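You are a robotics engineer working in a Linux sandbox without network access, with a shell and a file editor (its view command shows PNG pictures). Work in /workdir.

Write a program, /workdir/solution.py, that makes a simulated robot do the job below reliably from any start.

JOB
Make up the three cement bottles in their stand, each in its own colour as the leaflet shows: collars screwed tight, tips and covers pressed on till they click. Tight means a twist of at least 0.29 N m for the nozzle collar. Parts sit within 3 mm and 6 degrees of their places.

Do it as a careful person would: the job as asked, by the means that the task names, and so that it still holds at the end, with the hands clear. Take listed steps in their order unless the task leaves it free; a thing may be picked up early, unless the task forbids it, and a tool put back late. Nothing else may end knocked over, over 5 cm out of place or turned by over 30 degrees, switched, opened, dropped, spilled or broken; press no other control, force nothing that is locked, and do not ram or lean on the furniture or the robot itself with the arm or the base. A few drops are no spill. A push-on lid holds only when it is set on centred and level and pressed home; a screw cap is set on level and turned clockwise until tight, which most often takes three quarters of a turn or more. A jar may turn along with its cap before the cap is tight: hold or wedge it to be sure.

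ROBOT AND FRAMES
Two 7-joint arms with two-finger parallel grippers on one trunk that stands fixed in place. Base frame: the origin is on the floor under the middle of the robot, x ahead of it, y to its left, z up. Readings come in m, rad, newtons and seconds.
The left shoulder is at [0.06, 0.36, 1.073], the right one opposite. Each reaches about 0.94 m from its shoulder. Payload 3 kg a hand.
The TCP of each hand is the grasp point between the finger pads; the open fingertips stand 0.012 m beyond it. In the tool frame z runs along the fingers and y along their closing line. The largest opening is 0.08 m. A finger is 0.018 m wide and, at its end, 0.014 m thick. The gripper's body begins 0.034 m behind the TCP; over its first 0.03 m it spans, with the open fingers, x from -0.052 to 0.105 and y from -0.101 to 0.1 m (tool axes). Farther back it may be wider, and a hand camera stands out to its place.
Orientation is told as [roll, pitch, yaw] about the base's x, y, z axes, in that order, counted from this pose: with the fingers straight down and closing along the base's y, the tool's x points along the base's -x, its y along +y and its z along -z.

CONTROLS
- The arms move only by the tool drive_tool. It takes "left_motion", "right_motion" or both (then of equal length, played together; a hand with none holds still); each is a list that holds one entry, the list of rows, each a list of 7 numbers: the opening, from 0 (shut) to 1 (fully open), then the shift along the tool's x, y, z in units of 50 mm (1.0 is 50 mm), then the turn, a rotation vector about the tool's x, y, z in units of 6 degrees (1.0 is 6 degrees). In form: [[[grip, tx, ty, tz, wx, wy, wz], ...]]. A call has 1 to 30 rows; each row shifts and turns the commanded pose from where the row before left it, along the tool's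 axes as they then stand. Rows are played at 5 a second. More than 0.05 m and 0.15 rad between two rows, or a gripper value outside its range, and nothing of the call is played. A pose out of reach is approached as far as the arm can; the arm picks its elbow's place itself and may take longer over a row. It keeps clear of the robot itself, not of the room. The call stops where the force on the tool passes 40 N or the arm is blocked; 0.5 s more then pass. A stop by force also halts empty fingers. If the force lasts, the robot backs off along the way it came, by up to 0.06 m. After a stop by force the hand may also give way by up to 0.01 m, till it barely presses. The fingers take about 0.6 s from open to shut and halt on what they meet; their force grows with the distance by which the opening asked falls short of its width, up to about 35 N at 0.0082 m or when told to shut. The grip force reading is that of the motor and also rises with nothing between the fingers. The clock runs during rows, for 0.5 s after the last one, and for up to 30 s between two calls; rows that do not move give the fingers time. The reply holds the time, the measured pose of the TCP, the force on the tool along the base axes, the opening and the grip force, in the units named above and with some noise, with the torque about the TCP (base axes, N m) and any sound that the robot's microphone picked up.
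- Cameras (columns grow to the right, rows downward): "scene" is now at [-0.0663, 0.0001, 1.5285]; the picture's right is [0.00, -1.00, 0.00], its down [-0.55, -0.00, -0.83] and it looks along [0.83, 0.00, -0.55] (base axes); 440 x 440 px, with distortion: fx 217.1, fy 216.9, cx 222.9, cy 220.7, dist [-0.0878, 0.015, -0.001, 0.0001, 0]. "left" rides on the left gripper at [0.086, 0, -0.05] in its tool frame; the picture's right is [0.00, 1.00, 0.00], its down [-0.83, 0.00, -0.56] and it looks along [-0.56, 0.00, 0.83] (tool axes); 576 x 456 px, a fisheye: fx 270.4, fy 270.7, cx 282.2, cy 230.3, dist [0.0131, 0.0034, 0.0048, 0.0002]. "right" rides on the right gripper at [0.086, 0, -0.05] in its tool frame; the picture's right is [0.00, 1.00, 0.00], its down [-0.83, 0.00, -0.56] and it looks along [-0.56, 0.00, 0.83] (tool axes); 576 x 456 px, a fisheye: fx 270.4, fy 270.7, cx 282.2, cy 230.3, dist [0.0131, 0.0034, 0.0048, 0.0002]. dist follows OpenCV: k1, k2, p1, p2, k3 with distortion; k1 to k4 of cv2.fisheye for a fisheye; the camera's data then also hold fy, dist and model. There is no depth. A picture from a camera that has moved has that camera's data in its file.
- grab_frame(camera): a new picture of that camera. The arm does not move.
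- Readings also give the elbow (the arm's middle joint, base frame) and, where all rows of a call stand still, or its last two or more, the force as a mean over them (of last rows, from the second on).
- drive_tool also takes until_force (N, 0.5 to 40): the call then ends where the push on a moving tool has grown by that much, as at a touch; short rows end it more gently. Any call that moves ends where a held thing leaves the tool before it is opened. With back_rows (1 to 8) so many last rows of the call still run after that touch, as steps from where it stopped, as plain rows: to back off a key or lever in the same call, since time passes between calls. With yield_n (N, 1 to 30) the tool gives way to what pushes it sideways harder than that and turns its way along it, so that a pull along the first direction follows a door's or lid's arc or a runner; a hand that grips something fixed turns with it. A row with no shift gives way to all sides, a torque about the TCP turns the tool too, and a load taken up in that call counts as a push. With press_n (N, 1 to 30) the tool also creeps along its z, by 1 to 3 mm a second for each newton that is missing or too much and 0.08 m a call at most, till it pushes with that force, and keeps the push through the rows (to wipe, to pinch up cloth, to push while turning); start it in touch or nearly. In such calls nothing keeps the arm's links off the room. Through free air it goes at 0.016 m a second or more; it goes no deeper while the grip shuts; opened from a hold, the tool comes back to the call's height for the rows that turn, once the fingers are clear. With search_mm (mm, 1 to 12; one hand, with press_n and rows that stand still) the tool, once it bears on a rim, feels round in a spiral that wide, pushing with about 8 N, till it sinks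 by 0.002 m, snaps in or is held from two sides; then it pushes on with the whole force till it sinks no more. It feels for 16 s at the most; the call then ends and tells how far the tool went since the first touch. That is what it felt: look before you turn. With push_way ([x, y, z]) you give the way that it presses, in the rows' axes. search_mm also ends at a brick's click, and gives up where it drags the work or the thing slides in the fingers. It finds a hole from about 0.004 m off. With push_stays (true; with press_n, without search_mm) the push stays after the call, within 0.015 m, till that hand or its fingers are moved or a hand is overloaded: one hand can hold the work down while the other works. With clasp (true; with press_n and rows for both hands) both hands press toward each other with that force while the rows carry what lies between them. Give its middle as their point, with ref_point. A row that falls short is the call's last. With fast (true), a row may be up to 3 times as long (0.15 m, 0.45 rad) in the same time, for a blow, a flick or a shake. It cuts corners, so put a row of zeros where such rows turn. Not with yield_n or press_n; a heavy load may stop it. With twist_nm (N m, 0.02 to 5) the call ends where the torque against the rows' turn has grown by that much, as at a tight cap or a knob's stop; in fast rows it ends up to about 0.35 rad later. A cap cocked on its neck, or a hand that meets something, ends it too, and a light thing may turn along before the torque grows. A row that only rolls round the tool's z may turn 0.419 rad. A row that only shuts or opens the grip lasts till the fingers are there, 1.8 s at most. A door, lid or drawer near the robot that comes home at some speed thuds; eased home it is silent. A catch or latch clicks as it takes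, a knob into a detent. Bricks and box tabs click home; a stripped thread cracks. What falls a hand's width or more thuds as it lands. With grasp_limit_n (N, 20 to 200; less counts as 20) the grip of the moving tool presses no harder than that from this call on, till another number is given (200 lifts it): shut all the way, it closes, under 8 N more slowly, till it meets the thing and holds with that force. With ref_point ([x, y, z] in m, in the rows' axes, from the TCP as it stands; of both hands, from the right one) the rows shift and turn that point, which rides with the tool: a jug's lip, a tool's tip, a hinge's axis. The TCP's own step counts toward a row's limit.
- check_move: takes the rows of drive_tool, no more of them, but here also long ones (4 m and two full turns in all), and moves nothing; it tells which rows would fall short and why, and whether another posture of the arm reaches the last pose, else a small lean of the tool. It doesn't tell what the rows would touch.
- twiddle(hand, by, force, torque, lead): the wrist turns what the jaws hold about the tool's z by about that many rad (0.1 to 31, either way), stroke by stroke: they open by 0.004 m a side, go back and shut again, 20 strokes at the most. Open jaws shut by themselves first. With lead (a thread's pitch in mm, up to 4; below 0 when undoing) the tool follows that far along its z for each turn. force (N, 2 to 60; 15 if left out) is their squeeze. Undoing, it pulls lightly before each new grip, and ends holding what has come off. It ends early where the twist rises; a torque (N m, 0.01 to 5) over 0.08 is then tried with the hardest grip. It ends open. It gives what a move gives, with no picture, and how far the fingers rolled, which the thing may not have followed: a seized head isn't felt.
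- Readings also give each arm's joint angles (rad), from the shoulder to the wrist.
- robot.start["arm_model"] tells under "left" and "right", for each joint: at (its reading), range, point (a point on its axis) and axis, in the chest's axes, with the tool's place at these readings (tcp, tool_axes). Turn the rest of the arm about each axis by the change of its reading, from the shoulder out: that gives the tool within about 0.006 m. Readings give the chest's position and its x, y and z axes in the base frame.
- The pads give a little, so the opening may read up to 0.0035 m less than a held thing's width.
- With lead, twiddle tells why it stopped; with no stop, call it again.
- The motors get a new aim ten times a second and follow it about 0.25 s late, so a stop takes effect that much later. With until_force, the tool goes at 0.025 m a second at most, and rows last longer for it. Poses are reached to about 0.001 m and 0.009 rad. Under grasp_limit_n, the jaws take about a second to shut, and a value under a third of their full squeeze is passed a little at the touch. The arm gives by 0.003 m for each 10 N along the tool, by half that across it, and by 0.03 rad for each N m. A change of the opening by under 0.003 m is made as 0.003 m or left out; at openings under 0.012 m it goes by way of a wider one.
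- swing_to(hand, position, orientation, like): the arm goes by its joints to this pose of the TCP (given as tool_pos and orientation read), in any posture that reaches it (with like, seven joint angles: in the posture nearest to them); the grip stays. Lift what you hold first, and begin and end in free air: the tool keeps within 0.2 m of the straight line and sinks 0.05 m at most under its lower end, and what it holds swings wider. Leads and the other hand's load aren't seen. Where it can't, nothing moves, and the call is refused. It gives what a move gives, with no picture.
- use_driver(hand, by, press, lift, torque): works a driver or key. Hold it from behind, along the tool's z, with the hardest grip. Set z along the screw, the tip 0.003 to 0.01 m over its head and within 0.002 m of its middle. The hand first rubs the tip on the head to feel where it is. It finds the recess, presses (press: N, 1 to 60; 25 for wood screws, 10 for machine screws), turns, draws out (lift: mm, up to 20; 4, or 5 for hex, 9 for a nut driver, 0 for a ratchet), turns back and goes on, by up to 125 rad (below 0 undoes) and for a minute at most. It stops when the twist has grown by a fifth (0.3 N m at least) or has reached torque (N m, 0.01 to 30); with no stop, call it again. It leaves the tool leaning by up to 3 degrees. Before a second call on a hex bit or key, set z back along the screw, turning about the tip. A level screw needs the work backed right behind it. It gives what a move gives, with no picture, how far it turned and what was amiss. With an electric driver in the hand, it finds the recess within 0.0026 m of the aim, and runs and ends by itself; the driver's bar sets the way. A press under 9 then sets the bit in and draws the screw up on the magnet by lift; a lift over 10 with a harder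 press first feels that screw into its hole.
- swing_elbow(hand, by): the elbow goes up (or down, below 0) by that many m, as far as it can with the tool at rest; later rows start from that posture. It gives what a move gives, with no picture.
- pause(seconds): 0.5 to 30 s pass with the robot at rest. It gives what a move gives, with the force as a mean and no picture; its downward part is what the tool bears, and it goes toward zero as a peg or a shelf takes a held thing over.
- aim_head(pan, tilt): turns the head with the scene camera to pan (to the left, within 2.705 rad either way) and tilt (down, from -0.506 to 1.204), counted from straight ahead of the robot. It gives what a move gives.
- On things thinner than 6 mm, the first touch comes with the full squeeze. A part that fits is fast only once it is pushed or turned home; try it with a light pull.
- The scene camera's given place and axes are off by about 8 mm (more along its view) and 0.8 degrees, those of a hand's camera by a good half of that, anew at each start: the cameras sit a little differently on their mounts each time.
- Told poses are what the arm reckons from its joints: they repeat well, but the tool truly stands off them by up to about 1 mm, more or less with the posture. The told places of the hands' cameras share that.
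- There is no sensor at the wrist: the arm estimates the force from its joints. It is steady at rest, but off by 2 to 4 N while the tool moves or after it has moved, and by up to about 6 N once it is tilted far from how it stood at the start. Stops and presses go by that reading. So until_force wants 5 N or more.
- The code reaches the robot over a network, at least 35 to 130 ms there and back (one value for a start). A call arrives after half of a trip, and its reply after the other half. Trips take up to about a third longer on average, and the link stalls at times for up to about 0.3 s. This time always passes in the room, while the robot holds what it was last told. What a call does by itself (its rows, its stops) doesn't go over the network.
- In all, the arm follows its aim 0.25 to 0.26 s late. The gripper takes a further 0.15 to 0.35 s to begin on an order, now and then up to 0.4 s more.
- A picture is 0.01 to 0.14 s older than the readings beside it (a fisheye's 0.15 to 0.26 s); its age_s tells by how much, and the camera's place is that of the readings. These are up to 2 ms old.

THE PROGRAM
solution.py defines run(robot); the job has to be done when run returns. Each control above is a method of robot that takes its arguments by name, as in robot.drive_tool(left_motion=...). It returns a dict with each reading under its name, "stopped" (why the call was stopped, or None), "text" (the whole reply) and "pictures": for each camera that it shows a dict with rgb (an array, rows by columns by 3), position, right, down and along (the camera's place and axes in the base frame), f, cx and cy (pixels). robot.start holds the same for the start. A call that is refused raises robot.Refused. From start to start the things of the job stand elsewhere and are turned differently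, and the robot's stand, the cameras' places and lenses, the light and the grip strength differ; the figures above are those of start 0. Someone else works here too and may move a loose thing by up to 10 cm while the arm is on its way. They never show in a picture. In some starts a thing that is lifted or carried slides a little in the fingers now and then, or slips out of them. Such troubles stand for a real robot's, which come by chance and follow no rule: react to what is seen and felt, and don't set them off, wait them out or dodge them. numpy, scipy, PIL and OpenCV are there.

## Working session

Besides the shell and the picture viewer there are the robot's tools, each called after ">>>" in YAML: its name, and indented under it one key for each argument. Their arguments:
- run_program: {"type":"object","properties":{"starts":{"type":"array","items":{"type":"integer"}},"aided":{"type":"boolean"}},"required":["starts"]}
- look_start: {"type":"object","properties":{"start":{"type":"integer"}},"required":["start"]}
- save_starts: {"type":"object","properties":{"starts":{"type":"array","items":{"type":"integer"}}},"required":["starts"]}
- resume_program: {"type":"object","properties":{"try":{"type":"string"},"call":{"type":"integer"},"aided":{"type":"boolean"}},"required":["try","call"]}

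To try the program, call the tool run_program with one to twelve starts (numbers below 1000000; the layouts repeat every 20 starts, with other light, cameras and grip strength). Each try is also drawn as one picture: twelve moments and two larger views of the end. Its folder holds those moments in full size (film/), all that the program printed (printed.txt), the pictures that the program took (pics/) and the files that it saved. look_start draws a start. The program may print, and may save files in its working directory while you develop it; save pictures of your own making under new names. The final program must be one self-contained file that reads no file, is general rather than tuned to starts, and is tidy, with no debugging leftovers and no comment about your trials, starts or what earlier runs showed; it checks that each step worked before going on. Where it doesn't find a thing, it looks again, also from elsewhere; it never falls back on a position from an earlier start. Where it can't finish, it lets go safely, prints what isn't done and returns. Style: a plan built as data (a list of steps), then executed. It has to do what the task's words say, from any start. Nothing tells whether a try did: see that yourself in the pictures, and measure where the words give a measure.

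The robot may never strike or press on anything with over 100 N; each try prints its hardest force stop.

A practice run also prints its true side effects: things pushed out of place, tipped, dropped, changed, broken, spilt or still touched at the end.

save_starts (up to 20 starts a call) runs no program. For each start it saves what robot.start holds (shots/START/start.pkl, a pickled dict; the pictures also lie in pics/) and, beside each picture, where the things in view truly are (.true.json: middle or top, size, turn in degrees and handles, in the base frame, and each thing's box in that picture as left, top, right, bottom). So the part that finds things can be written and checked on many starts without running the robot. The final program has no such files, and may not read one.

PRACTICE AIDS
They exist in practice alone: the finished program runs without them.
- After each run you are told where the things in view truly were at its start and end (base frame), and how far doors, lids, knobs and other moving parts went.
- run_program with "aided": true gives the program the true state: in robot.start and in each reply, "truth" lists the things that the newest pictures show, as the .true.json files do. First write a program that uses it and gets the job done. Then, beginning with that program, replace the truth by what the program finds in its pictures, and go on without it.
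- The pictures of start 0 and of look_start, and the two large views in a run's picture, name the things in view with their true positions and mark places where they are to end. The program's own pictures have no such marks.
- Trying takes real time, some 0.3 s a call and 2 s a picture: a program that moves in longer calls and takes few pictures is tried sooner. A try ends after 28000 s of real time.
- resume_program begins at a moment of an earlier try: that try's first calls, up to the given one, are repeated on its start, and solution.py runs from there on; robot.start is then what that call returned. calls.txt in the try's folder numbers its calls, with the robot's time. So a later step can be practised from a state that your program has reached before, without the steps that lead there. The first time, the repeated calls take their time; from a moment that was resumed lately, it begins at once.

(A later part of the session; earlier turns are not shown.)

```bash
cd /workdir; cat src/e_job*
```

```text
# ---------------------------------------------------------------- the bench: looking and getting about

Stance = namedtuple('Stance', 'cost place axes')
Guess = namedtuple('Guess', 'share part foot axes')


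class Bench:
    """What is known of the bench, and the ways to look at it and to move over it."""

    def __init__(self, robot):
        self.link = Link(robot)
        self.left, self.right = self.hands = Hand(self.link, 'left'), Hand(self.link, 'right')
        self.stand, self.parts = None, {}

    @property
    def board(self):
        return self.stand.top[2] - StandShape.HEIGHT

    def obstacles(self, near, *without):
        things = [self.stand] + [part for part in self.parts.values() if part.foot is not None and part not in without]
        points = np.vstack([thing.surface() for thing in things])
        return np.vstack([points[length((points - near)[:, :2]) < 0.2], near - 10 * UP])

    def room(self, hand, place, axes):
        """The free distance round the hand and its load in that pose."""
        boxes = hand.boxes(hand.reading('width'))
        return min(gap(boxes, place, axes, self.obstacles(place)), lowest(boxes, place, axes) - self.board)

    def travel(self, hand, place, axes):
        """Up, across and down, just high enough for the hand and its load to pass over everything."""
        start, start_axes = hand.aim, hand.aim_axes
        needed = min(12 * MM, self.room(hand, start, start_axes), self.room(hand, place, axes)) - 1 * MM
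        for height in max(start[2], place[2]) + np.arange(20) * 10 * MM:
            ends = [np.r_[end[:2], height] for end in (start, place)]
            if all(self.room(hand, *pose) > needed for pose in hand.path(ends[0], start_axes, ends[1], axes, 15 * MM)):
                break
        if height - start[2] > 5 * MM:
            hand.go(ends[0], start_axes, 20 * MM)
        if height - place[2] > 5 * MM:
            hand.go(ends[1], axes)
        hand.go(place, axes, 25 * MM)

    def park(self, hand):
        place = np.array([0.52, 0.36 * hand.sign, self.board + 0.24])
        if hand.is_level:
            hand.go(hand.aim + hand.aim_axes[:, 2] * (0.58 - hand.aim[0]))
            hand.go(np.r_[hand.aim[:2], place[2] + 0.03])
            hand.swing_to(place + 0.03 * UP, FINGERS_DOWN, [0.0, 0.3, 0.0, 1.9, 0.0, 1.0, 0.0])
        elif length(hand.place - place) > 0.05:
            self.travel(hand, place, FINGERS_DOWN)

    def make_way_for(self, hand):
        for other in self.hands:
            if other is not hand or other.is_level:
                self.park(other)

    def look_both_sides(self, hand, place, axes, back=45 * MM, aside=25 * MM):
        """Two views of what lies at the fingers in that pose, from a little way back."""
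        views = []
        for side in sorted((-aside, aside), key=lambda side: length(place + axes[:, 1] * side - hand.place)):
            post = hand.within_reach(place + axes @ [0, side, -back], axes)
            while self.room(hand, post, axes) < 8 * MM:
                post = post + 5 * MM * UP
            self.travel(hand, post, axes)
            views.append(hand.look())
        return views

    def find_stand(self):
        for x, hand, y in product((0.6, 0.68, 0.5), self.hands, (0.14, 0.34)):
            views = []
            for side in (0.05, -0.05):
                hand.go(np.array([x, (y + side) * hand.sign, 1.0]), FINGERS_DOWN)
                views.append(hand.look())
            stand = Stand.find(views)
            if stand:
                return stand
            hand.go(np.array([0.52, 0.36 * hand.sign, 1.0]), FINGERS_DOWN)
        raise Trouble('the stand is not to be seen')

    def search(self, views, parts):
        """Tell which part each patch of colour looks most like, and give lost parts the pose of their best patch."""
        for colour in {part.colour for part in parts}:
            rivals = [part for part in self.parts.values() if part.colour == colour and part.state == LOOSE]
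            places = [spot for spot in spots(views, colour) if -10 * MM < spot[2] - self.board < 0.14]
            guesses = [max((self.guess(views, part, spot) for part in rivals), key=lambda guess: guess.share) for spot in places]
            for share, part, foot, axes in sorted(guesses, key=lambda guess: -guess.share):
                if share > 0.56 and part in parts and part.foot is None and self.could_rest(part, foot, axes):
                    part.foot, part.axes = foot, axes

    def guess(self, views, part, spot):
        """The likeliest pose of a part at a spot, standing or lying."""
        guesses = [Guess(0.0, part, spot, np.eye(3))]
        for axes in Part.POSES[:None if spot[2] - self.board < 50 * MM else 1]:
            share, foot = lay_on(views, part.shape, part.colour, spot, axes)
            if share > 0.5 and self.could_rest(part, foot, axes):
                guesses.append(Guess(share + 0.03 * axes[2, 2], part, foot, axes))
        return max(guesses, key=lambda guess: guess.share)

    def could_rest(self, part, foot, axes):
        """Whether the pose is one on the bench or over the stand, and not taken by a part that is built in."""
        middle = foot + axes[:, 2] * part.shape.height / 2
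        for other in self.parts.values():
            if other.state != LOOSE and other is not part.base and length(other.at(other.shape.height / 2) - middle) < 12 * MM:
                return False
        points = foot + part.shape.surface @ axes.T
        if part.kind is BOTTLE and axes[2, 2] > 0.9 and length(foot - part.base.at(0)) < 15 * MM:
            return True
        depths, height = self.stand.depth_of(points), points[:, 2].min() - self.board
        over_stand = self.stand.depth_of(np.r_[middle[:2], self.board]) > -10 * MM
        return depths.max() < 4 * MM and -14 * MM < height < (0.13 if over_stand else 22 * MM)

    def survey(self, parts):
        """Look over the bench from one place after another till all these parts are found."""
        row = [self.stand.top + [0, y, 0] for y in (-0.3, 0.3, -0.1, 0.1)]
        targets = [part.lost_near for part in parts if part.lost_near is not None] + row
        for (nearer, yaw), target in product(((0.12, 0.0), (0.04, 0.9), (0.04, -0.9), (0.2, 0.0)), targets):
            lost = [part for part in parts if part.foot is None]
            if not lost:
                return
            hand = min((hand for hand in self.hands if not hand.load), key=lambda hand: length(hand.shoulder - target))
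            self.make_way_for(hand)
            hand.jaws(hand.OPEN)
            place = np.r_[target[0] - nearer, target[1], self.board + 0.17]
            self.search(self.look_both_sides(hand, place, tool_axes(yaw, 0.1), 0.0, 40 * MM), lost)
        lost = [str(part) for part in parts if part.foot is None]
        if lost:
            raise Trouble('not to be seen: ' + ', '.join(lost))

    def notice_changes(self, views):
        """Follow loose parts that the views show to be no longer where they were."""
        for part in self.parts.values():
            if part.state == LOOSE and part.foot is not None and all(view.frames(part.foot) for view in views):
                if part.shown(views, part.foot, part.axes) < 0.2:
                    before, part.foot = part.foot, None
                    self.search(views, [part])
                    if part.foot is None:
                        part.foot = before


# ---------------------------------------------------------------- handling parts

class Handler(Bench):
    """Picking parts up and putting them down."""
    TILTS = (0, 0.12, 0.25, 0.4, 0.6, 0.8, 1.0, 1.3, 1.57, 1.85, 2.1, -0.2, -0.4, -1.3, -1.57, -1.85, -2.1)

    @staticmethod
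    def opening_for(part, slack):
        return round(2 * (part.shape.radius + slack), 3)

    def stance(self, hand, part, grip, goal, picking):
        """The best pose of a hand that has the part at the goal; grip and goal are each a foot and an axis."""
        foot, axis = goal
        frame = np.eye(3) if axis[2] > 0.995 else axes_along(axis)
        floor = (foot + part.shape.surface @ frame.T)[:, 2].min() if picking or axis[2] < 0.5 else self.board
        upright = turn(swing(FINGERS_DOWN @ grip[1], UP)) @ FINGERS_DOWN
        boxes = hand.boxes(self.opening_for(part, (10 if picking else 4) * MM), loaded=False)
        others, own = self.obstacles(foot, part), foot + part.shape.surface @ frame.T
        stances = []
        for yaw in np.arange(24) * np.pi / 12:
            axes = frame @ turn(UP * yaw) @ upright
            place = foot - axes @ grip[0]
            rise = max(0.0, floor + 1.5 * MM - lowest(boxes, place, axes))
            if axes[2, 2] > -0.5 or rise > ((3 if axis[2] > 0.5 else 7) if picking else 2) * MM:
                continue
            place = place + rise * UP
            spare, twist = hand.spare_reach(place, axes), hand.twist(place, axes)
            if spare > 0 and abs(twist) < hand.TWIST_LIMIT and (not picking or gap(boxes, place, axes, own) > 1.5 * MM):
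                room = min(gap(boxes, place + lift, axes, others) for lift in (0, 15 * MM * UP, -20 * MM * axes[:, 2]))
                cost = (0.1 * abs(twist - 0.8 * hand.sign) + 0.03 * length(turn_of(axes @ hand.axes.T))
                        + max(0.0, 1.5 - room / (10 * MM)) + max(0.0, 0.5 - spare / (40 * MM)))
                stances += [Stance(cost, place, axes)] * int(room > 2.5 * MM)
        return min(stances, key=lambda stance: stance.cost, default=None)

    def choose_grasp(self, part, goals):
        """The hand and its stance at the part, for the first of the goals that one grip can serve."""
        for goal in goals:
            options = []
            for hand, tilt in product(self.hands, self.TILTS):
                axis = tool_axes(0, tilt).T @ UP
                grip = hand.PAD - axis * part.kind.grip, axis
                start = part.at(part.kind.grip) - UP * part.kind.grip, UP
                pick = self.stance(hand, part, grip, start if part.lean < 0.1 else (part.foot, part.axes[:, 2]), True)
                put = pick and self.stance(hand, part, grip, goal, False)
                if put:
                    options.append((pick.cost + put.cost + 2 * abs(tilt - part.kind.tilt), hand, pick))
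            if options:
                return (*min(options, key=lambda option: option[0])[1:], goal)
        raise Trouble(f'no hand can get at the {part}')

    def resting_goals(self, part):
        """Poses for a part at the clearest place in front of the stand: upright, and lying ready to be stood up."""
        places = [self.stand.top + self.stand.axes @ [-0.11, y, -StandShape.HEIGHT] for y in np.arange(-4, 6) * 0.03]
        place = max(places, key=lambda place: min(0.08, length(self.obstacles(place, part) - place).min())
                    - 0.05 * length(place - self.stand.top))
        back = self.stand.axes[:, 0]
        return [(place, UP), (place + back * part.shape.height / 2 + UP * part.shape.radius, -back)]

    def pick(self, part, goals):
        """Find the part, take it and lift it; returns the hand and the goal that its grip serves."""
        for _ in range(4):
            if part.foot is None:
                self.survey([part])
            hand, stance, goal = self.choose_grasp(part, goals)
            self.make_way_for(hand)
            hand.jaws(self.opening_for(part, 10 * MM))
            expected = part.at(part.kind.grip)
            views = self.look_both_sides(hand, stance.place, stance.axes)
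            if not part.measure(views, needed=0.5):
                part.lose(expected)
                self.search(views, [part])
                continue
            self.notice_changes(views)
            chosen, stance, goal = self.choose_grasp(part, goals)
            if chosen is hand and length(part.at(part.kind.grip) - expected) < 15 * MM:
                self.grasp(hand, part, stance)
                return hand, goal
        raise Trouble(f'the {part} is not where it was seen')

    def grasp(self, hand, part, stance):
        self.travel(hand, stance.place - 45 * MM * stance.axes[:, 2], stance.axes)
        hand.settle(stance.place - 35 * MM * stance.axes[:, 2], stance.axes)
        if part.shown([hand.look()], part.foot, part.axes) < 0.35:
            raise Trouble(f'the {part} is not under the open fingers')
        if not hand.go(stance.place + 1 * MM * UP, stance.axes, 5 * MM, until_force=8):
            raise Trouble(f'the hand met something on its way to the {part}')
        hand.settle(stance.place, stance.axes)
        hand.take(part)
        hand.go(hand.aim + 30 * MM * UP, step=6 * MM)
        self.check_load(hand, hand.look())

    def check_load(self, hand, view):
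        """See how the part sits in the fingers; returns whether it has shifted."""
        part = hand.load
        known, known_axes = hand.place + hand.axes @ hand.load_foot, hand.axes @ hand.load_axes
        foot, axes, matched = fit([view], [part.shape], part.colour, known, known_axes,
                                  [3 * MM, 1 * MM, 3 * MM, 0.1, part.kind.slack, 0.1], hand.axes)
        shifted = length(foot - known) > 1.2 * MM or length(axes[:, 2] - known_axes[:, 2]) > 0.05
        if shifted:
            hand.load_foot, hand.load_axes = (foot - hand.place) @ hand.axes, hand.axes.T @ axes
        return shifted

    def load_stance(self, hand, goal):
        stance = self.stance(hand, hand.load, (hand.load_foot, hand.load_axes[:, 2]), goal, False)
        if not stance:
            part = hand.load
            if goal[0][2] > self.board + part.shape.radius + 1 * MM:
                self.set_aside(hand)
            raise Trouble(f'the {part} cannot be put down as it is held')
        return stance

    def release(self, hand):
        """Take the push off the part, open the fingers and draw back; returns the part."""
        part = hand.load
        hand.go(np.r_[hand.aim[:2], hand.place[2] - 0.5 * MM], step=3 * MM)
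        part.foot, part.axes = hand.place + hand.axes @ hand.load_foot, hand.axes @ hand.load_axes
        hand.load = None
        hand.jaws(self.opening_for(part, 4 * MM))
        hand.go(hand.aim + 40 * MM * UP, step=8 * MM)
        return part

    def set_down(self, hand, goal):
        stance = self.load_stance(hand, goal)
        self.travel(hand, stance.place + 20 * MM * UP, stance.axes)
        hand.go(stance.place - 3 * MM * UP, step=3 * MM, until_force=6)
        self.release(hand)

    def set_aside(self, hand):
        grip = hand.load_foot, hand.load_axes[:, 2]
        goals = [goal for goal in self.resting_goals(hand.load) if self.stance(hand, hand.load, grip, goal, False)]
        if not goals:
            raise Trouble(f'there is no place to put the {hand.load} down')
        self.set_down(hand, goals[0])

    def fetch(self, part):
        """The hand that holds the part ready for its base; an awkward part is set down and taken anew."""
        for _ in range(3):
            holders = [hand for hand in self.hands if hand.load is part]
            if holders:
                return holders[0]
            goals = [(part.base.at(part.kind.seat), UP)] + self.resting_goals(part)
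            hand, goal = self.pick(part, goals)
            if goal is goals[0]:
                return hand
            self.set_down(hand, goal)
        raise Trouble(f'the {part} cannot be brought upright')

    def bring(self, part):
        """Fetch a part and hold it centred just over its base; returns the hand and its stance at the mouth."""
        hand = self.fetch(part)
        stance = self.load_stance(hand, (part.base.at(part.kind.mouth), UP))
        views = self.look_both_sides(hand, stance.place, stance.axes, 30 * MM)
        if not part.base.measure(views):
            raise Trouble(f'the {part.base} is not where it was')
        self.check_load(hand, views[-1])
        for _ in range(3):
            stance = self.load_stance(hand, (part.base.at(part.kind.mouth), UP))
            self.travel(hand, stance.place + 14 * MM * UP, stance.axes)
            hand.settle(stance.place + 3 * MM * UP, stance.axes)
            if not self.check_load(hand, hand.look()):
                return hand, stance
            hand.go(hand.aim + 11 * MM * UP)
        raise Trouble(f'the {part} keeps shifting in the fingers')

    def probes(self, hand, stance, spread):
        """Hold the load over the mouth of its base, then over one spot after another round it."""
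        yield stance.place
        for angle in np.radians([180, 0, 120, 300, 60, 240]):
            place = stance.place + turn(UP * angle)[:, 0] * spread
            hand.go(np.r_[hand.aim[:2], place[2] + 3 * MM], step=3 * MM)
            hand.settle(place + 3 * MM * UP, stance.axes)
            yield place
        raise Trouble(f'the {hand.load} finds no way on to the {hand.load.base}')

    def let_go_on_base(self, hand, stance, tolerance):
        """Release a part and see that it sits on its base."""
        part = self.release(hand)
        part.state = ON_BASE
        seat = part.base.at(part.kind.seat)
        if not part.measure(self.look_both_sides(hand, stance.place, stance.axes, 35 * MM), 5 * MM):
            part.lose(seat)
            raise Trouble(f'the {part} is not to be seen on the {part.base}')
        if length(part.foot - seat) > tolerance or part.lean > 0.1:
            part.state = LOOSE
            raise Trouble(f'the {part} sits {length(part.foot - seat) / MM:.1f} mm and {np.degrees(part.lean):.0f} degrees off')


# ---------------------------------------------------------------- the job's steps

class Job(Handler):
    def find_things(self):
        for hand in self.hands:
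            hand.go(np.array([0.52, 0.36 * hand.sign, 1.0]), FINGERS_DOWN)
            hand.calibrate()
        self.stand = self.find_stand()
        for colour in COLOURS:
            base = Pocket(self.stand, colour)
            for kind in (BOTTLE, COLLAR, TIP, COVER):
                base = self.parts[kind.name, colour] = Part(kind, colour, base)
        self.survey(list(self.parts.values()))

    def seat_bottle(self, colour):
        bottle = self.parts['bottle', colour]
        hand, stance = self.bring(bottle)
        for place in self.probes(hand, stance, 1.2 * MM):
            if hand.go(place - 8 * MM * UP, step=2 * MM, until_force=7):
                break
        floor = place - BOTTLE.mouth * UP
        hand.go(floor - 3 * MM * UP, step=3 * MM, until_force=8)
        if hand.place[2] - floor[2] > 3.5 * MM:
            raise Trouble(f'the {bottle} stopped {(hand.place[2] - floor[2]) / MM:.0f} mm short of the floor of its pocket')
        self.let_go_on_base(hand, stance, 3.5 * MM)
        self.stand.empty.discard(bottle.base.index)

    def set_collar(self, colour):
        hand, stance = self.bring(self.parts['collar', colour])
        hand.go(stance.place - 6 * MM * UP, step=2 * MM, until_force=10)
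        self.let_go_on_base(hand, stance, 3.5 * MM)

    def run_down_collar(self, colour):
        """Turn a collar stroke by stroke till it sinks no further."""
        collar, hand = self.parts['collar', colour], self.left
        axes = tool_axes(hand.middle_yaw(collar.foot) + hand.TWIST_LIMIT)
        self.make_way_for(hand)
        hand.jaws(self.opening_for(collar, 7 * MM))
        if not collar.measure(self.look_both_sides(hand, collar.at(13.5 * MM), axes)):
            raise Trouble(f'the {collar} is not to be seen on its bottle')
        self.travel(hand, collar.at(13.5 * MM) + 35 * MM * UP, axes)
        if not hand.go(collar.at(14.5 * MM), axes, 5 * MM, until_force=8):
            raise Trouble(f'the hand met something on its way to the {collar}')
        for _ in range(8):
            before = collar.foot[2]
            hand.settle(collar.at(13.5 * MM), axes)
            hand.jaws(0.0)
            hand.roll(2 * hand.TWIST_LIMIT, 0.21, press_n=10)
            hand.go(hand.aim + 6 * MM * UP, step=3 * MM)
            hand.jaws(self.opening_for(collar, 7 * MM))
            views = [hand.look()]
            hand.roll(-2 * hand.TWIST_LIMIT)
            if not collar.measure(views + [hand.look()], 5 * MM):
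                raise Trouble(f'the {collar} is not to be seen on its bottle')
            if before - collar.foot[2] < 1.3 * MM and collar.foot[2] < collar.base.at(COLLAR_HOME + 3 * MM)[2]:
                hand.go(hand.aim + 40 * MM * UP, step=10 * MM)
                collar.state = RUN_DOWN
                return
        raise Trouble(f'the {collar} does not run down its thread')

    def hold_bottle(self, bottle):
        """Take a bottle from the front with the right hand level, just over the stand."""
        hand = self.right
        axes = self.stand.axes @ tool_axes(np.pi, -np.radians(87))
        ahead, aside = self.stand.axes[:, 0], self.stand.axes[:, 1]
        hand.jaws(self.opening_for(bottle, 8 * MM))
        if not hand.is_level:
            self.park(self.left)
            hand.swing_to(bottle.foot - 0.15 * ahead + 0.24 * UP, axes, [0.55, 1.0, 0.02, 1.59, -2.47, 1.0, -0.35])
        views = []
        for side in (20 * MM, -20 * MM):
            hand.go(bottle.foot - 65 * MM * ahead + side * aside + 65 * MM * UP, axes, 25 * MM)
            views.append(hand.look())
        if not bottle.measure(views):
            raise Trouble(f'the {bottle} is not where it was')
        place = bottle.at(49 * MM) - 8 * MM * ahead
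        hand.settle(place - 40 * MM * ahead, axes)
        if not hand.go(place, axes, 5 * MM, until_force=8):
            raise Trouble(f'the hand met something on its way to the {bottle}')
        hand.settle(place, axes)
        hand.jaws(0.0)

    def twist_felt(self):
        return (self.left.reading('wrist_torque')[2] - self.right.reading('wrist_torque')[2]) / 2

    def twist_tight(self, collar, axes):
        """Ratchet a collar with the left hand till both wrists have felt it to be tight in three strokes running."""
        hand, place, peaks = self.left, collar.at(13.5 * MM), []
        while len(peaks) < 3 or min(peaks[-3:]) < 0.32:
            if len(peaks) == 14:
                raise Trouble(f'the {collar} takes a twist of only {np.mean(peaks[-3:]):.2f} N m')
            hand.settle(place, axes)
            rest, twists = self.twist_felt(), []
            hand.jaws(0.0)
            while len(twists) < 6 and max(twists, default=0) < 0.6:
                hand.roll(np.radians(3))
                twists.append(self.twist_felt() - rest)
            peaks.append(np.mean(sorted(twists)[-2:]))
            hand.roll(-np.radians(1.5))
            hand.jaws(self.opening_for(collar, 4 * MM))
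        return np.mean(peaks[-3:])

    def tighten_collar(self, colour):
        collar, hand, holder = self.parts['collar', colour], self.left, self.right
        axes = self.stand.axes @ tool_axes(np.radians(42))
        self.hold_bottle(collar.base)
        self.travel(hand, collar.at(13.5 * MM) + 100 * MM * UP, axes)
        hand.jaws(self.opening_for(collar, 7 * MM))
        hand.settle(collar.at(13.5 * MM) + 90 * MM * UP, axes)
        if not hand.go(collar.at(14.5 * MM), axes, 5 * MM, until_force=8):
            raise Trouble(f'the hand met something on its way to the {collar}')
        if not collar.measure([hand.look()], 5 * MM):
            raise Trouble(f'the {collar} is not between the open fingers')
        print(f'The {collar} took a twist of about {self.twist_tight(collar, axes):.2f} N m.')
        hand.go(hand.aim + 110 * MM * UP, step=15 * MM)
        holder.jaws(self.opening_for(collar.base, 1 * MM))
        holder.jaws(self.opening_for(collar.base, 8 * MM))
        holder.go(holder.aim - 57 * MM * self.stand.axes[:, 0] + 3 * MM * UP, step=10 * MM)
        collar.base.measure([holder.look()])
        collar.state = TIGHT

    def push(self, hand, place, depth):
        """Aim that far below a pose, leaning against the way that the arm gives; returns the push in N."""
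        outward = unit((place - hand.shoulder) * [1, 1, 0])
        hand.go(place - depth * (UP + 0.12 * outward), step=1.5 * MM, until_force=30)
        return hand.reading('contact_force')[2]

    def press_home(self, hand, bearing_at):
        """Push harder and harder while the load keeps going in; returns whether it clicked."""
        rest = hand.reading('contact_force')[2]
        if not hand.go(bearing_at + 1 * MM * UP, step=2 * MM, until_force=7):
            return False
        for depth in np.arange(7, 31, 2.5) * MM:
            force = self.push(hand, bearing_at, depth) - rest
            if 'heard' in self.link.reply['text']:
                self.push(hand, bearing_at, depth + 2 * MM)
                return True
            if force > 27 or (force > 8 and bearing_at[2] - hand.place[2] < 1.3 * MM):
                break
        return False

    def click_on(self, part, entry):
        """Press a part onto its base; entry is the height over the seat at which it begins to bear."""
        hand, stance = self.bring(part)
        for place in self.probes(hand, stance, 1.8 * MM):
            if self.press_home(hand, place - (part.kind.mouth - part.kind.seat - entry) * UP):
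                break
        self.let_go_on_base(hand, stance, 2.5 * MM)

    def fit_tip(self, colour):
        self.click_on(self.parts['tip', colour], 6 * MM)

    def fit_cover(self, colour):
        self.click_on(self.parts['cover', colour], 5 * MM)

    def back_off(self):
        """After trouble: let go of whatever is not being carried, and get the hands off the work."""
        for hand in self.hands:
            if not hand.load and hand.opening == 0:
                hand.jaws(min(hand.OPEN, round(float(hand.reading('width')) + 10 * MM, 3)))
            if self.stand and hand.place[2] < self.board + 0.17:
                away = -60 * MM * self.stand.axes[:, 0] if hand.is_level else (110 if self.right.is_level else 35) * MM * UP
                hand.go(hand.aim + away, step=8 * MM)

    def clear_hands(self):
        for hand in self.hands:
            if hand.load:
                self.set_aside(hand)
            self.park(hand)


# ---------------------------------------------------------------- the plan

Step = namedtuple('Step', 'words action part state')
STAGES = [
    [('stand the {} bottle in its pocket', Job.seat_bottle, 'bottle', ON_BASE)],
    [('set the {} collar on its bottle', Job.set_collar, 'collar', ON_BASE),
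     ('screw the {} collar down', Job.run_down_collar, 'collar', RUN_DOWN)],
    [('tighten the {} collar', Job.tighten_collar, 'collar', TIGHT)],
    [('press the {} tip on', Job.fit_tip, 'tip', ON_BASE)],
    [('press the {} cover on', Job.fit_cover, 'cover', ON_BASE)],
]
PLAN = [Step(words.format(colour), action, (name, colour), state)
        for stage in STAGES for colour in COLOURS for words, action, name, state in stage]
TRIES = 6


def attempt(job, words, action, *arguments):
    """Try an action, and back off if there is trouble; returns whether it worked."""
    try:
        action(job, *arguments)
        return True
    except Trouble as trouble:
        print(f'{words}: {trouble}')
    if action is not Job.back_off:
        attempt(job, 'back off', Job.back_off)
    return False


def open_steps(job):
    return [step for step in PLAN if step.part not in job.parts or job.parts[step.part].state < step.state]


def next_step(job, tries):
    """The first open step that is still worth trying and waits for no other on its bottle."""
    firsts = {step.part[1]: step for step in reversed(open_steps(job))}
    return next((step for step in PLAN if step in firsts.values() and tries[step] < TRIES), None)


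def run(robot):
    job, tries = Job(robot), Counter()
    if any(attempt(job, 'find the stand and the parts', Job.find_things) for _ in range(3)):
        while step := next_step(job, tries):
            tries[step] += 1
            if not attempt(job, step.words, step.action, step.part[1]) and tries[step] == TRIES:
                attempt(job, 'clear the hands', Job.clear_hands)
        any(attempt(job, 'clear the hands', Job.clear_hands) for _ in range(3))
    undone = [step.words for step in open_steps(job)]
    print('Not done: ' + '; '.join(undone) if undone else 'All three bottles are made up.')
```

```bash
cd /workdir; cat dev/addon.py; cat dev/rv.py; cat dev/one_colour.py; cat dev/search_all.py; cat dev/slides.py; cat dev/short.sh; cat dev/kin.py; ls runs | tail -20; df -h /workdir | tail -1
```

```text
# ======================= development logging (not part of the final program)
import pickle, time, traceback
np.set_printoptions(suppress=True, precision=1, linewidth=220)
_T = {'truth': [], 'n': 0, 't0': time.time(), 'job': None, 'calls': 0, 'last': {}}
_NAMES = {'bottle': 'banded', 'collar': 'collar', 'tip': 'dispensing', 'cover': 'cover'}
_LOG = []
def _truth(part, foot, axis):
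    mid = foot + axis * part.shape.height / 2
    c = [t for t in _T['truth'] if _NAMES[part.kind.name] in t['name']]
    if not c: return ''
    t = min(c, key=lambda t: length(np.array(t['centre']) - mid))
    return f"err {(mid - t['centre']) / MM} tilt {np.degrees(length(swing(UP, axis))):.1f}/{t['tilt']} yaw {t['yaw']}"
def _look(self):
    self.link.call('pause', seconds=0.5)
    rep = self.link.robot.grab_frame(camera=self.side); _T['calls'] += 1
    picture = rep['pictures'][self.side]
    _T['truth'] = rep.get('truth') or []
    v = View(picture, self.place + self.axes @ self.lens, self.axes @ self.lens_axes)
    v.number = _T['calls']
    _LOG.append(dict(n=v.number, side=self.side, origin=v.origin, axes=v.axes, place=self.place, tool=self.axes, width=float(self.reading('width')),
                     cam={k: picture[k] for k in ('f', 'fy', 'cx', 'cy', 'dist')}, truth=_T['truth'], load=self.load and (str(self.load), self.load_foot.copy(), self.load_axes.copy())))
    return v
Hand.look = _look
_call0 = Link.call
def _call(self, control, **a):
    _T['calls'] += 1
    rep = _call0(self, control, **a)
    extra = [l[:110] for l in rep['text'].split('\n') if not l.startswith(('left', 'right', 'chest', 'head', 'time_s')) and l.strip()]
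    if rep['stopped'] or any('heard' in l for l in extra): print(f"   #{_T['calls']} {control}", (rep['stopped'] or '')[:90], [l for l in extra if not l.startswith('stopped')])
    elif 'search_mm' in a: print(f"   #{_T['calls']} search", rep['text'].split('time_s')[0][:400], extra)
    return rep
Link.call = _call
_fit0 = fit
def fit(*a, **k):
    r = _fit0(*a, **k); _T['fit'] = r; return r
_measure0 = Part.measure
def _measure(self, views, *a, **k):
    before = self.foot
    ok = _measure0(self, views, *a, **k)
    foot, axes, m = _T['fit']
    print(f"   #{views[-1].number} {self} {'ok' if ok else 'NO'} {foot / MM} moved {length(foot - before) / MM:.1f} m {m:.2f} sh {self.shown(views, foot, axes):.2f}", _truth(self, foot, axes[:, 2]))
    return ok
Part.measure = _measure
_smeasure0 = Stand.measure
def _smeasure(self, views, *a):
    ok = _smeasure0(self, views, *a); top, axes, m = _T['fit']
    print(f"   #{views[-1].number} stand {'ok' if ok else 'NO'} {top / MM} yaw {np.degrees(turn_of(axes)[2]):.1f} m {m:.2f}", [(t['centre'], t['yaw']) for t in _T['truth'] if t['name'] == 'bottle stand'])
    return ok
Stand.measure = _smeasure
_check0 = Handler.check_load
def _check(self, hand, view):
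    part = hand.load; f0, a0 = hand.load_foot, hand.load_axes
    r = _check0(self, hand, view)
    foot, axes, m = _T['fit']
    f1, a1 = (foot - hand.place) @ hand.axes, hand.axes.T @ axes
    print(f"   #{view.number} load {r} d {(f1 - f0) / MM} rot {np.degrees(swing(a0[:, 2], a1[:, 2]))} m {m:.2f} sh {part.shown([view], foot, axes):.2f} w {hand.reading('width') / MM:.1f} | prior", _truth(part, hand.place + hand.axes @ f0, hand.axes @ a0[:, 2]), '| fit', _truth(part, foot, axes[:, 2]))
    return r
Handler.check_load = _check
_choose0 = Handler.choose_grasp
def _choose(self, part, goals):
    t = time.process_time(); hand, st, goal = _choose0(self, part, goals)
    p = hand.posture(st.place, st.axes)
    print(f"   grasp {part} {hand.side} cost {st.cost:.2f} yaw {np.degrees(p[6]):.0f} lean {np.degrees(length(p[3:6])):.0f} cam {st.axes[2, 0]:.2f} goal {[g is goal for g in goals].index(True)} cpu {time.process_time() - t:.1f}")
    return hand, st, goal
Handler.choose_grasp = _choose
_search0 = Bench.search
def _search(self, views, parts):
    t = time.process_time(); _search0(self, views, parts)
    print(f"   #{views[-1].number} search cpu {time.process_time() - t:.1f}")
    for p in parts:
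        if p.foot is not None: print(f"      found {p} {p.foot / MM} iou {np.mean([v.match(p.shape, p.colour, p.foot, p.axes).overlap for v in views]):.2f}", _truth(p, p.foot, p.axes[:, 2]))
        elif len(parts) < 3: print(f"      not found {p}", [(t['centre'], t['tilt'], t['yaw']) for t in _T['truth'] if _NAMES[p.kind.name] in t['name']])
Bench.search = _search
_push0 = Job.push
def _push(self, hand, place, depth):
    f = _push0(self, hand, place, depth)
    tr = [(t['name'][:5], t['centre'], t['tilt']) for t in self.link.reply.get('truth') or [] if 'stand' not in t['name'] and 'board' not in t['name'] and length((np.array(t['centre']) - hand.place)[:2]) < 0.015]
    print(f"      push {depth / MM:.0f} at {(hand.place - place) / MM} F {hand.reading('contact_force')}", tr)
    return f
Job.push = _push
_roll0 = Hand.roll
def _roll(self, angle, *a, **k):
    _roll0(self, angle, *a, **k)
    if abs(angle) < 0.1:
        o = _T['job'].right
        tr = [(t['name'][:3], t['yaw']) for t in self.link.reply.get('truth') or [] if ('banded' in t['name'] or 'collar' in t['name']) and length((np.array(t['centre']) - self.place)[:2]) < 0.01]
        print(f"      twist {np.degrees(angle):.0f} {tr} L {self.reading('wrist_torque')[2]:.2f} R {o.reading('wrist_torque')[2]:.2f} lag {np.degrees(turn_of(self.axes @ self.aim_axes.T)[2]):.1f} FL {self.reading('contact_force')} FR {o.reading('contact_force')}")
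Hand.roll = _roll
_STATES = []
def _state(job):
    import copy
    return copy.deepcopy(dict(stand=job.stand and dict(job.stand.__dict__),
        parts={k: {a: b for a, b in p.__dict__.items() if a not in ('kind', 'base')} for k, p in job.parts.items()},
        hands=[{a: (b and (b.kind.name, b.colour)) if a == 'load' else b for a, b in h.__dict__.items() if a != 'link'} for h in job.hands]))
if RESUME:
    import base64
    _words, _T['calls'], _S = pickle.loads(base64.b64decode(RESUME))
    Job.find_things = lambda self: None
    _init0 = Bench.__init__
    def _init(self, robot):
        _init0(self, robot)
        self.stand = Stand(_S['stand']['top'], 0.0); self.stand.__dict__.update(_S['stand'])
        for colour in COLOURS:
            base = Pocket(self.stand, colour)
            for kind in (BOTTLE, COLLAR, TIP, COVER):
                base = self.parts[kind.name, colour] = Part(kind, colour, base)
                base.__dict__.update(_S['parts'][kind.name, colour])
        for h, d in zip(self.hands, _S['hands']):
            h.__dict__.update(d); h.load = h.load and self.parts[h.load]
    Bench.__init__ = _init
_attempt0 = attempt
def attempt(job, words, action, *a):
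    _T['job'] = job
    print(f"== #{_T['calls']} t={job.link.reply['time_s']:.0f} real {time.time() - _T['t0']:.0f} cpu {time.process_time():.0f}: {words}")
    if STOP_AT and words.startswith(STOP_AT): raise StopIteration
    _STATES.append((words, _T['calls'], _state(job)))
    return _attempt0(job, words, action, *a)
_run0 = run
def run(robot):
    import os
    globals()['robot'] = robot; exec(EXTRA, globals())
    try: _run0(robot)
    except StopIteration: pass
    except Exception: traceback.print_exc()
    pickle.dump(_LOG, open('views.pkl', 'wb')); pickle.dump(_STATES, open('states.pkl', 'wb'))
import pickle, glob, os, sys, time
from PIL import Image
exec(''.join(open('/workdir/src/'+f).read() for f in sorted(os.listdir('/workdir/src')) if f.endswith('.py')))
np.set_printoptions(suppress=True, precision=2, linewidth=220)
_s=open('/workdir/dev/vt.py').read(); exec(_s[_s.index('def draw'):_s.index('def pad_mount')])
class Run:
    def __init__(s, name):
        s.dir=glob.glob(f'/workdir/runs/{name}*')[0]
        s.log={e['n']:e for e in pickle.load(open(s.dir+'/views.pkl','rb'))}
        fs=sorted((f for f in glob.glob(s.dir+'/pics/*.png') if not os.path.basename(f).startswith('000') and 'scene' not in f),key=lambda f:int(os.path.basename(f).split('_')[0]))
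        s.files=dict(zip(s.log,fs[len(fs)-len(s.log):] if len(fs)>=len(s.log) else fs))
        if len(fs)!=len(s.log): print('pictures',len(fs),'log',len(s.log))
    def view(s,n):
        e=s.log[n]; f=s.files[n]
        v=View(dict(e['cam'],rgb=np.array(Image.open(f))[...,:3]),e['origin'],e['axes']); v.e=e; v.number=n; return v
def paintmap(v): return (np.dstack([v.paint['yellow'],v.paint['green']+v.paint['yellow'],v.paint['blue']]).clip(0,1)*255).astype(np.uint8)
_c = list(COLOURS)[int(abs(robot.start['left_tool_pos'][0]) * 1e4) % 3]
PLAN[:] = [s for s in PLAN if s.part[1] == _c]
exec(open('/workdir/dev/rv.py').read())
NAMES = {'bottle': 'banded', 'collar': 'collar', 'tip': 'dispensing', 'cover': 'cover'}
def bench(top=(755,55,756)):
    b=Bench.__new__(Bench); b.parts={}
    b.stand=Stand(np.array(top)*MM,0.0); b.stand.pockets=dict(blue=1,green=0,yellow=-1)
    for colour in COLOURS:
        base = Pocket(b.stand, colour)
        for kind in (BOTTLE, COLLAR, TIP, COVER):
            base = b.parts[kind.name, colour] = Part(kind, colour, base)
    return b
if __name__=='__main__':
  for name in sys.argv[1:]:
    r=Run(name); ns=sorted(r.log)
    for z in (750,760):
        b=bench((755,55,z)); t=time.time()
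        pr=[l for l in open(r.dir+'/printed.txt') if 'search cpu' in l][:2]
        for l in pr:
            n=int(l.split()[0][1:]); i=ns.index(n); views=[r.view(ns[i-1]),r.view(n)]
            b.search(views,[p for p in b.parts.values() if p.foot is None])
        tr=[t for i in ns[:12] for t in r.log[i]['truth']]
        out=[]
        for p in b.parts.values():
            if p.foot is None: out.append(f'{p} LOST'); continue
            e=min(length(np.array(t['centre'])-p.at(p.shape.height/2)) for t in tr if NAMES[p.kind.name] in t['name'])
            if e>7*MM or p.lean>0.1: out.append(f'{p} err {e/MM:.0f} lean {p.lean:.1f}')
        print(name,z,out,round(time.time()-t,1))
exec(open('/workdir/dev/rv.py').read())
NAMES = {'bottle': 'banded', 'collar': 'collar', 'tip': 'dispensing', 'cover': 'cover'}
for d in sorted(sum((glob.glob(f'/workdir/runs/{a}*') for a in sys.argv[1:]),[])):
    try: log=pickle.load(open(d+'/views.pkl','rb'))
    except Exception: continue
    prev=None
    for e in log:
        if not e['load']: prev=None; continue
        name=e['load'][0]
        c=[t for t in e['truth'] if NAMES[name.split()[1]] in t['name']]
        if not c: continue
        t=min(c,key=lambda t:length(np.array(t['centre'])-e['place']))
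        loc=(np.array(t['centre'])-e['place'])@e['tool']/MM
        if prev is not None and prev[0]==name and length(loc-prev[1])>2.0:
            print(os.path.basename(d),e['n'],name,'tool d',(loc-prev[1]).round(1),'world',(e['tool']@(loc-prev[1])).round(1),'tilt',prev[2],t['tilt'],'w',round(prev[3]*1e3,1),round(e['width']*1e3,1))
        prev=(name,loc,t['tilt'],e['width'])
#!/bin/bash
sed -e 's/stopped in row \([0-9]*\) ([a-z]* hand): the force on the tool changed.*\[\]/TOUCH \1/' -e "s/('\(yello\|green\|blue-\)', \[[^]]*\], \([0-9]*\)), //" -e 's/drive_tool //' | awk '/^ *push/ {if (n++<1) print; next} {n=0; print}' | cut -c1-190
import numpy as np, pickle
from scipy.spatial.transform import Rotation as Rot
R0 = np.diag([-1.0, 1.0, -1.0])
def ori(yaw, tilt=0.0): return Rot.from_euler('xyz', [0, tilt, yaw]).as_matrix() @ R0
class Chain:
    def __init__(s, start, h):
        m = start['arm_model'][h]
        C = np.array(start['chest axes']).T; o = np.array(start['chest position'])
        s.at = np.array(m['at']); s.lo, s.hi = np.array(m['range']).T
        s.pt = np.array(m['point']) @ C.T + o; s.ax = np.array(m['axis']) @ C.T
        s.ax /= np.linalg.norm(s.ax, axis=1)[:, None]
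        s.tcp = C @ m['tcp'] + o; s.R = C @ np.array(m['tool_axes']).T
    def fk(s, q):
        R = np.eye(3); t = np.zeros(3); P = []; A = []
        for i in range(7):
            P.append(R @ s.pt[i] + t); A.append(R @ s.ax[i])
            Q = Rot.from_rotvec(s.ax[i] * (q[i] - s.at[i])).as_matrix()
            t = t + R @ (s.pt[i] - Q @ s.pt[i]); R = R @ Q
        return R @ s.tcp + t, R @ s.R, np.array(P), np.array(A)
    def jac(s, q):
        p, R, P, A = s.fk(q)
        return np.vstack([np.cross(A, p - P).T, A.T])
    def ik(s, p, R, q):
        q = np.array(q, float)
        for i in range(150):
            a, B, P, A = s.fk(q)
            e = np.r_[p - a, 0.3 * Rot.from_matrix(R @ B.T).as_rotvec()]
            if np.linalg.norm(e) < 1e-4: return q
            J = np.vstack([np.cross(A, a - P).T, 0.3 * A.T])
            d = J.T @ np.linalg.solve(J @ J.T + 1e-4 * np.eye(6), e)
            q = np.clip(q + d * min(1, 0.3 / np.abs(d).max()), s.lo + 0.03, s.hi - 0.03)
        return None
029_start0
029_start1
029_start2
029_start3
029_start4
029_start5
029_start6
029_start7
030_start10
030_start11
030_start12
030_start13
030_start14
030_start15
030_start16
030_start17
030_start18
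030_start19
030_start8
030_start9
/dev/vda        252G  3.1G   79G   4% /
```

```bash
cd /workdir; (python3 dev/search_all.py 030_start8 030_start9 030_start10 030_start11 030_start12 030_start13 > /tmp/a.txt 2>&1 &  python3 dev/search_all.py 030_start14 030_start15 030_start16 030_start17 030_start18 030_start19 > /tmp/b.txt 2>&1; wait); cat /tmp/a.txt /tmp/b.txt
```

```text
030_start8 750 [] 5.6
030_start8 760 [] 5.7
030_start9 750 [] 5.1
030_start9 760 [] 5.2
030_start10 750 [] 4.9
030_start10 760 [] 4.5
030_start11 750 [] 4.5
030_start11 760 [] 4.7
030_start12 750 [] 4.9
030_start12 760 [] 4.4
030_start13 750 [] 4.5
030_start13 760 [] 4.2
030_start14 750 [] 5.5
030_start14 760 [] 5.1
030_start15 750 [] 4.9
030_start15 760 [] 4.4
030_start16 750 [] 4.7
030_start16 760 [] 4.8
030_start17 750 [] 5.0
030_start17 760 [] 5.1
030_start18 750 [] 5.1
030_start18 760 [] 4.7
030_start19 750 [] 4.8
030_start19 760 [] 4.7
```

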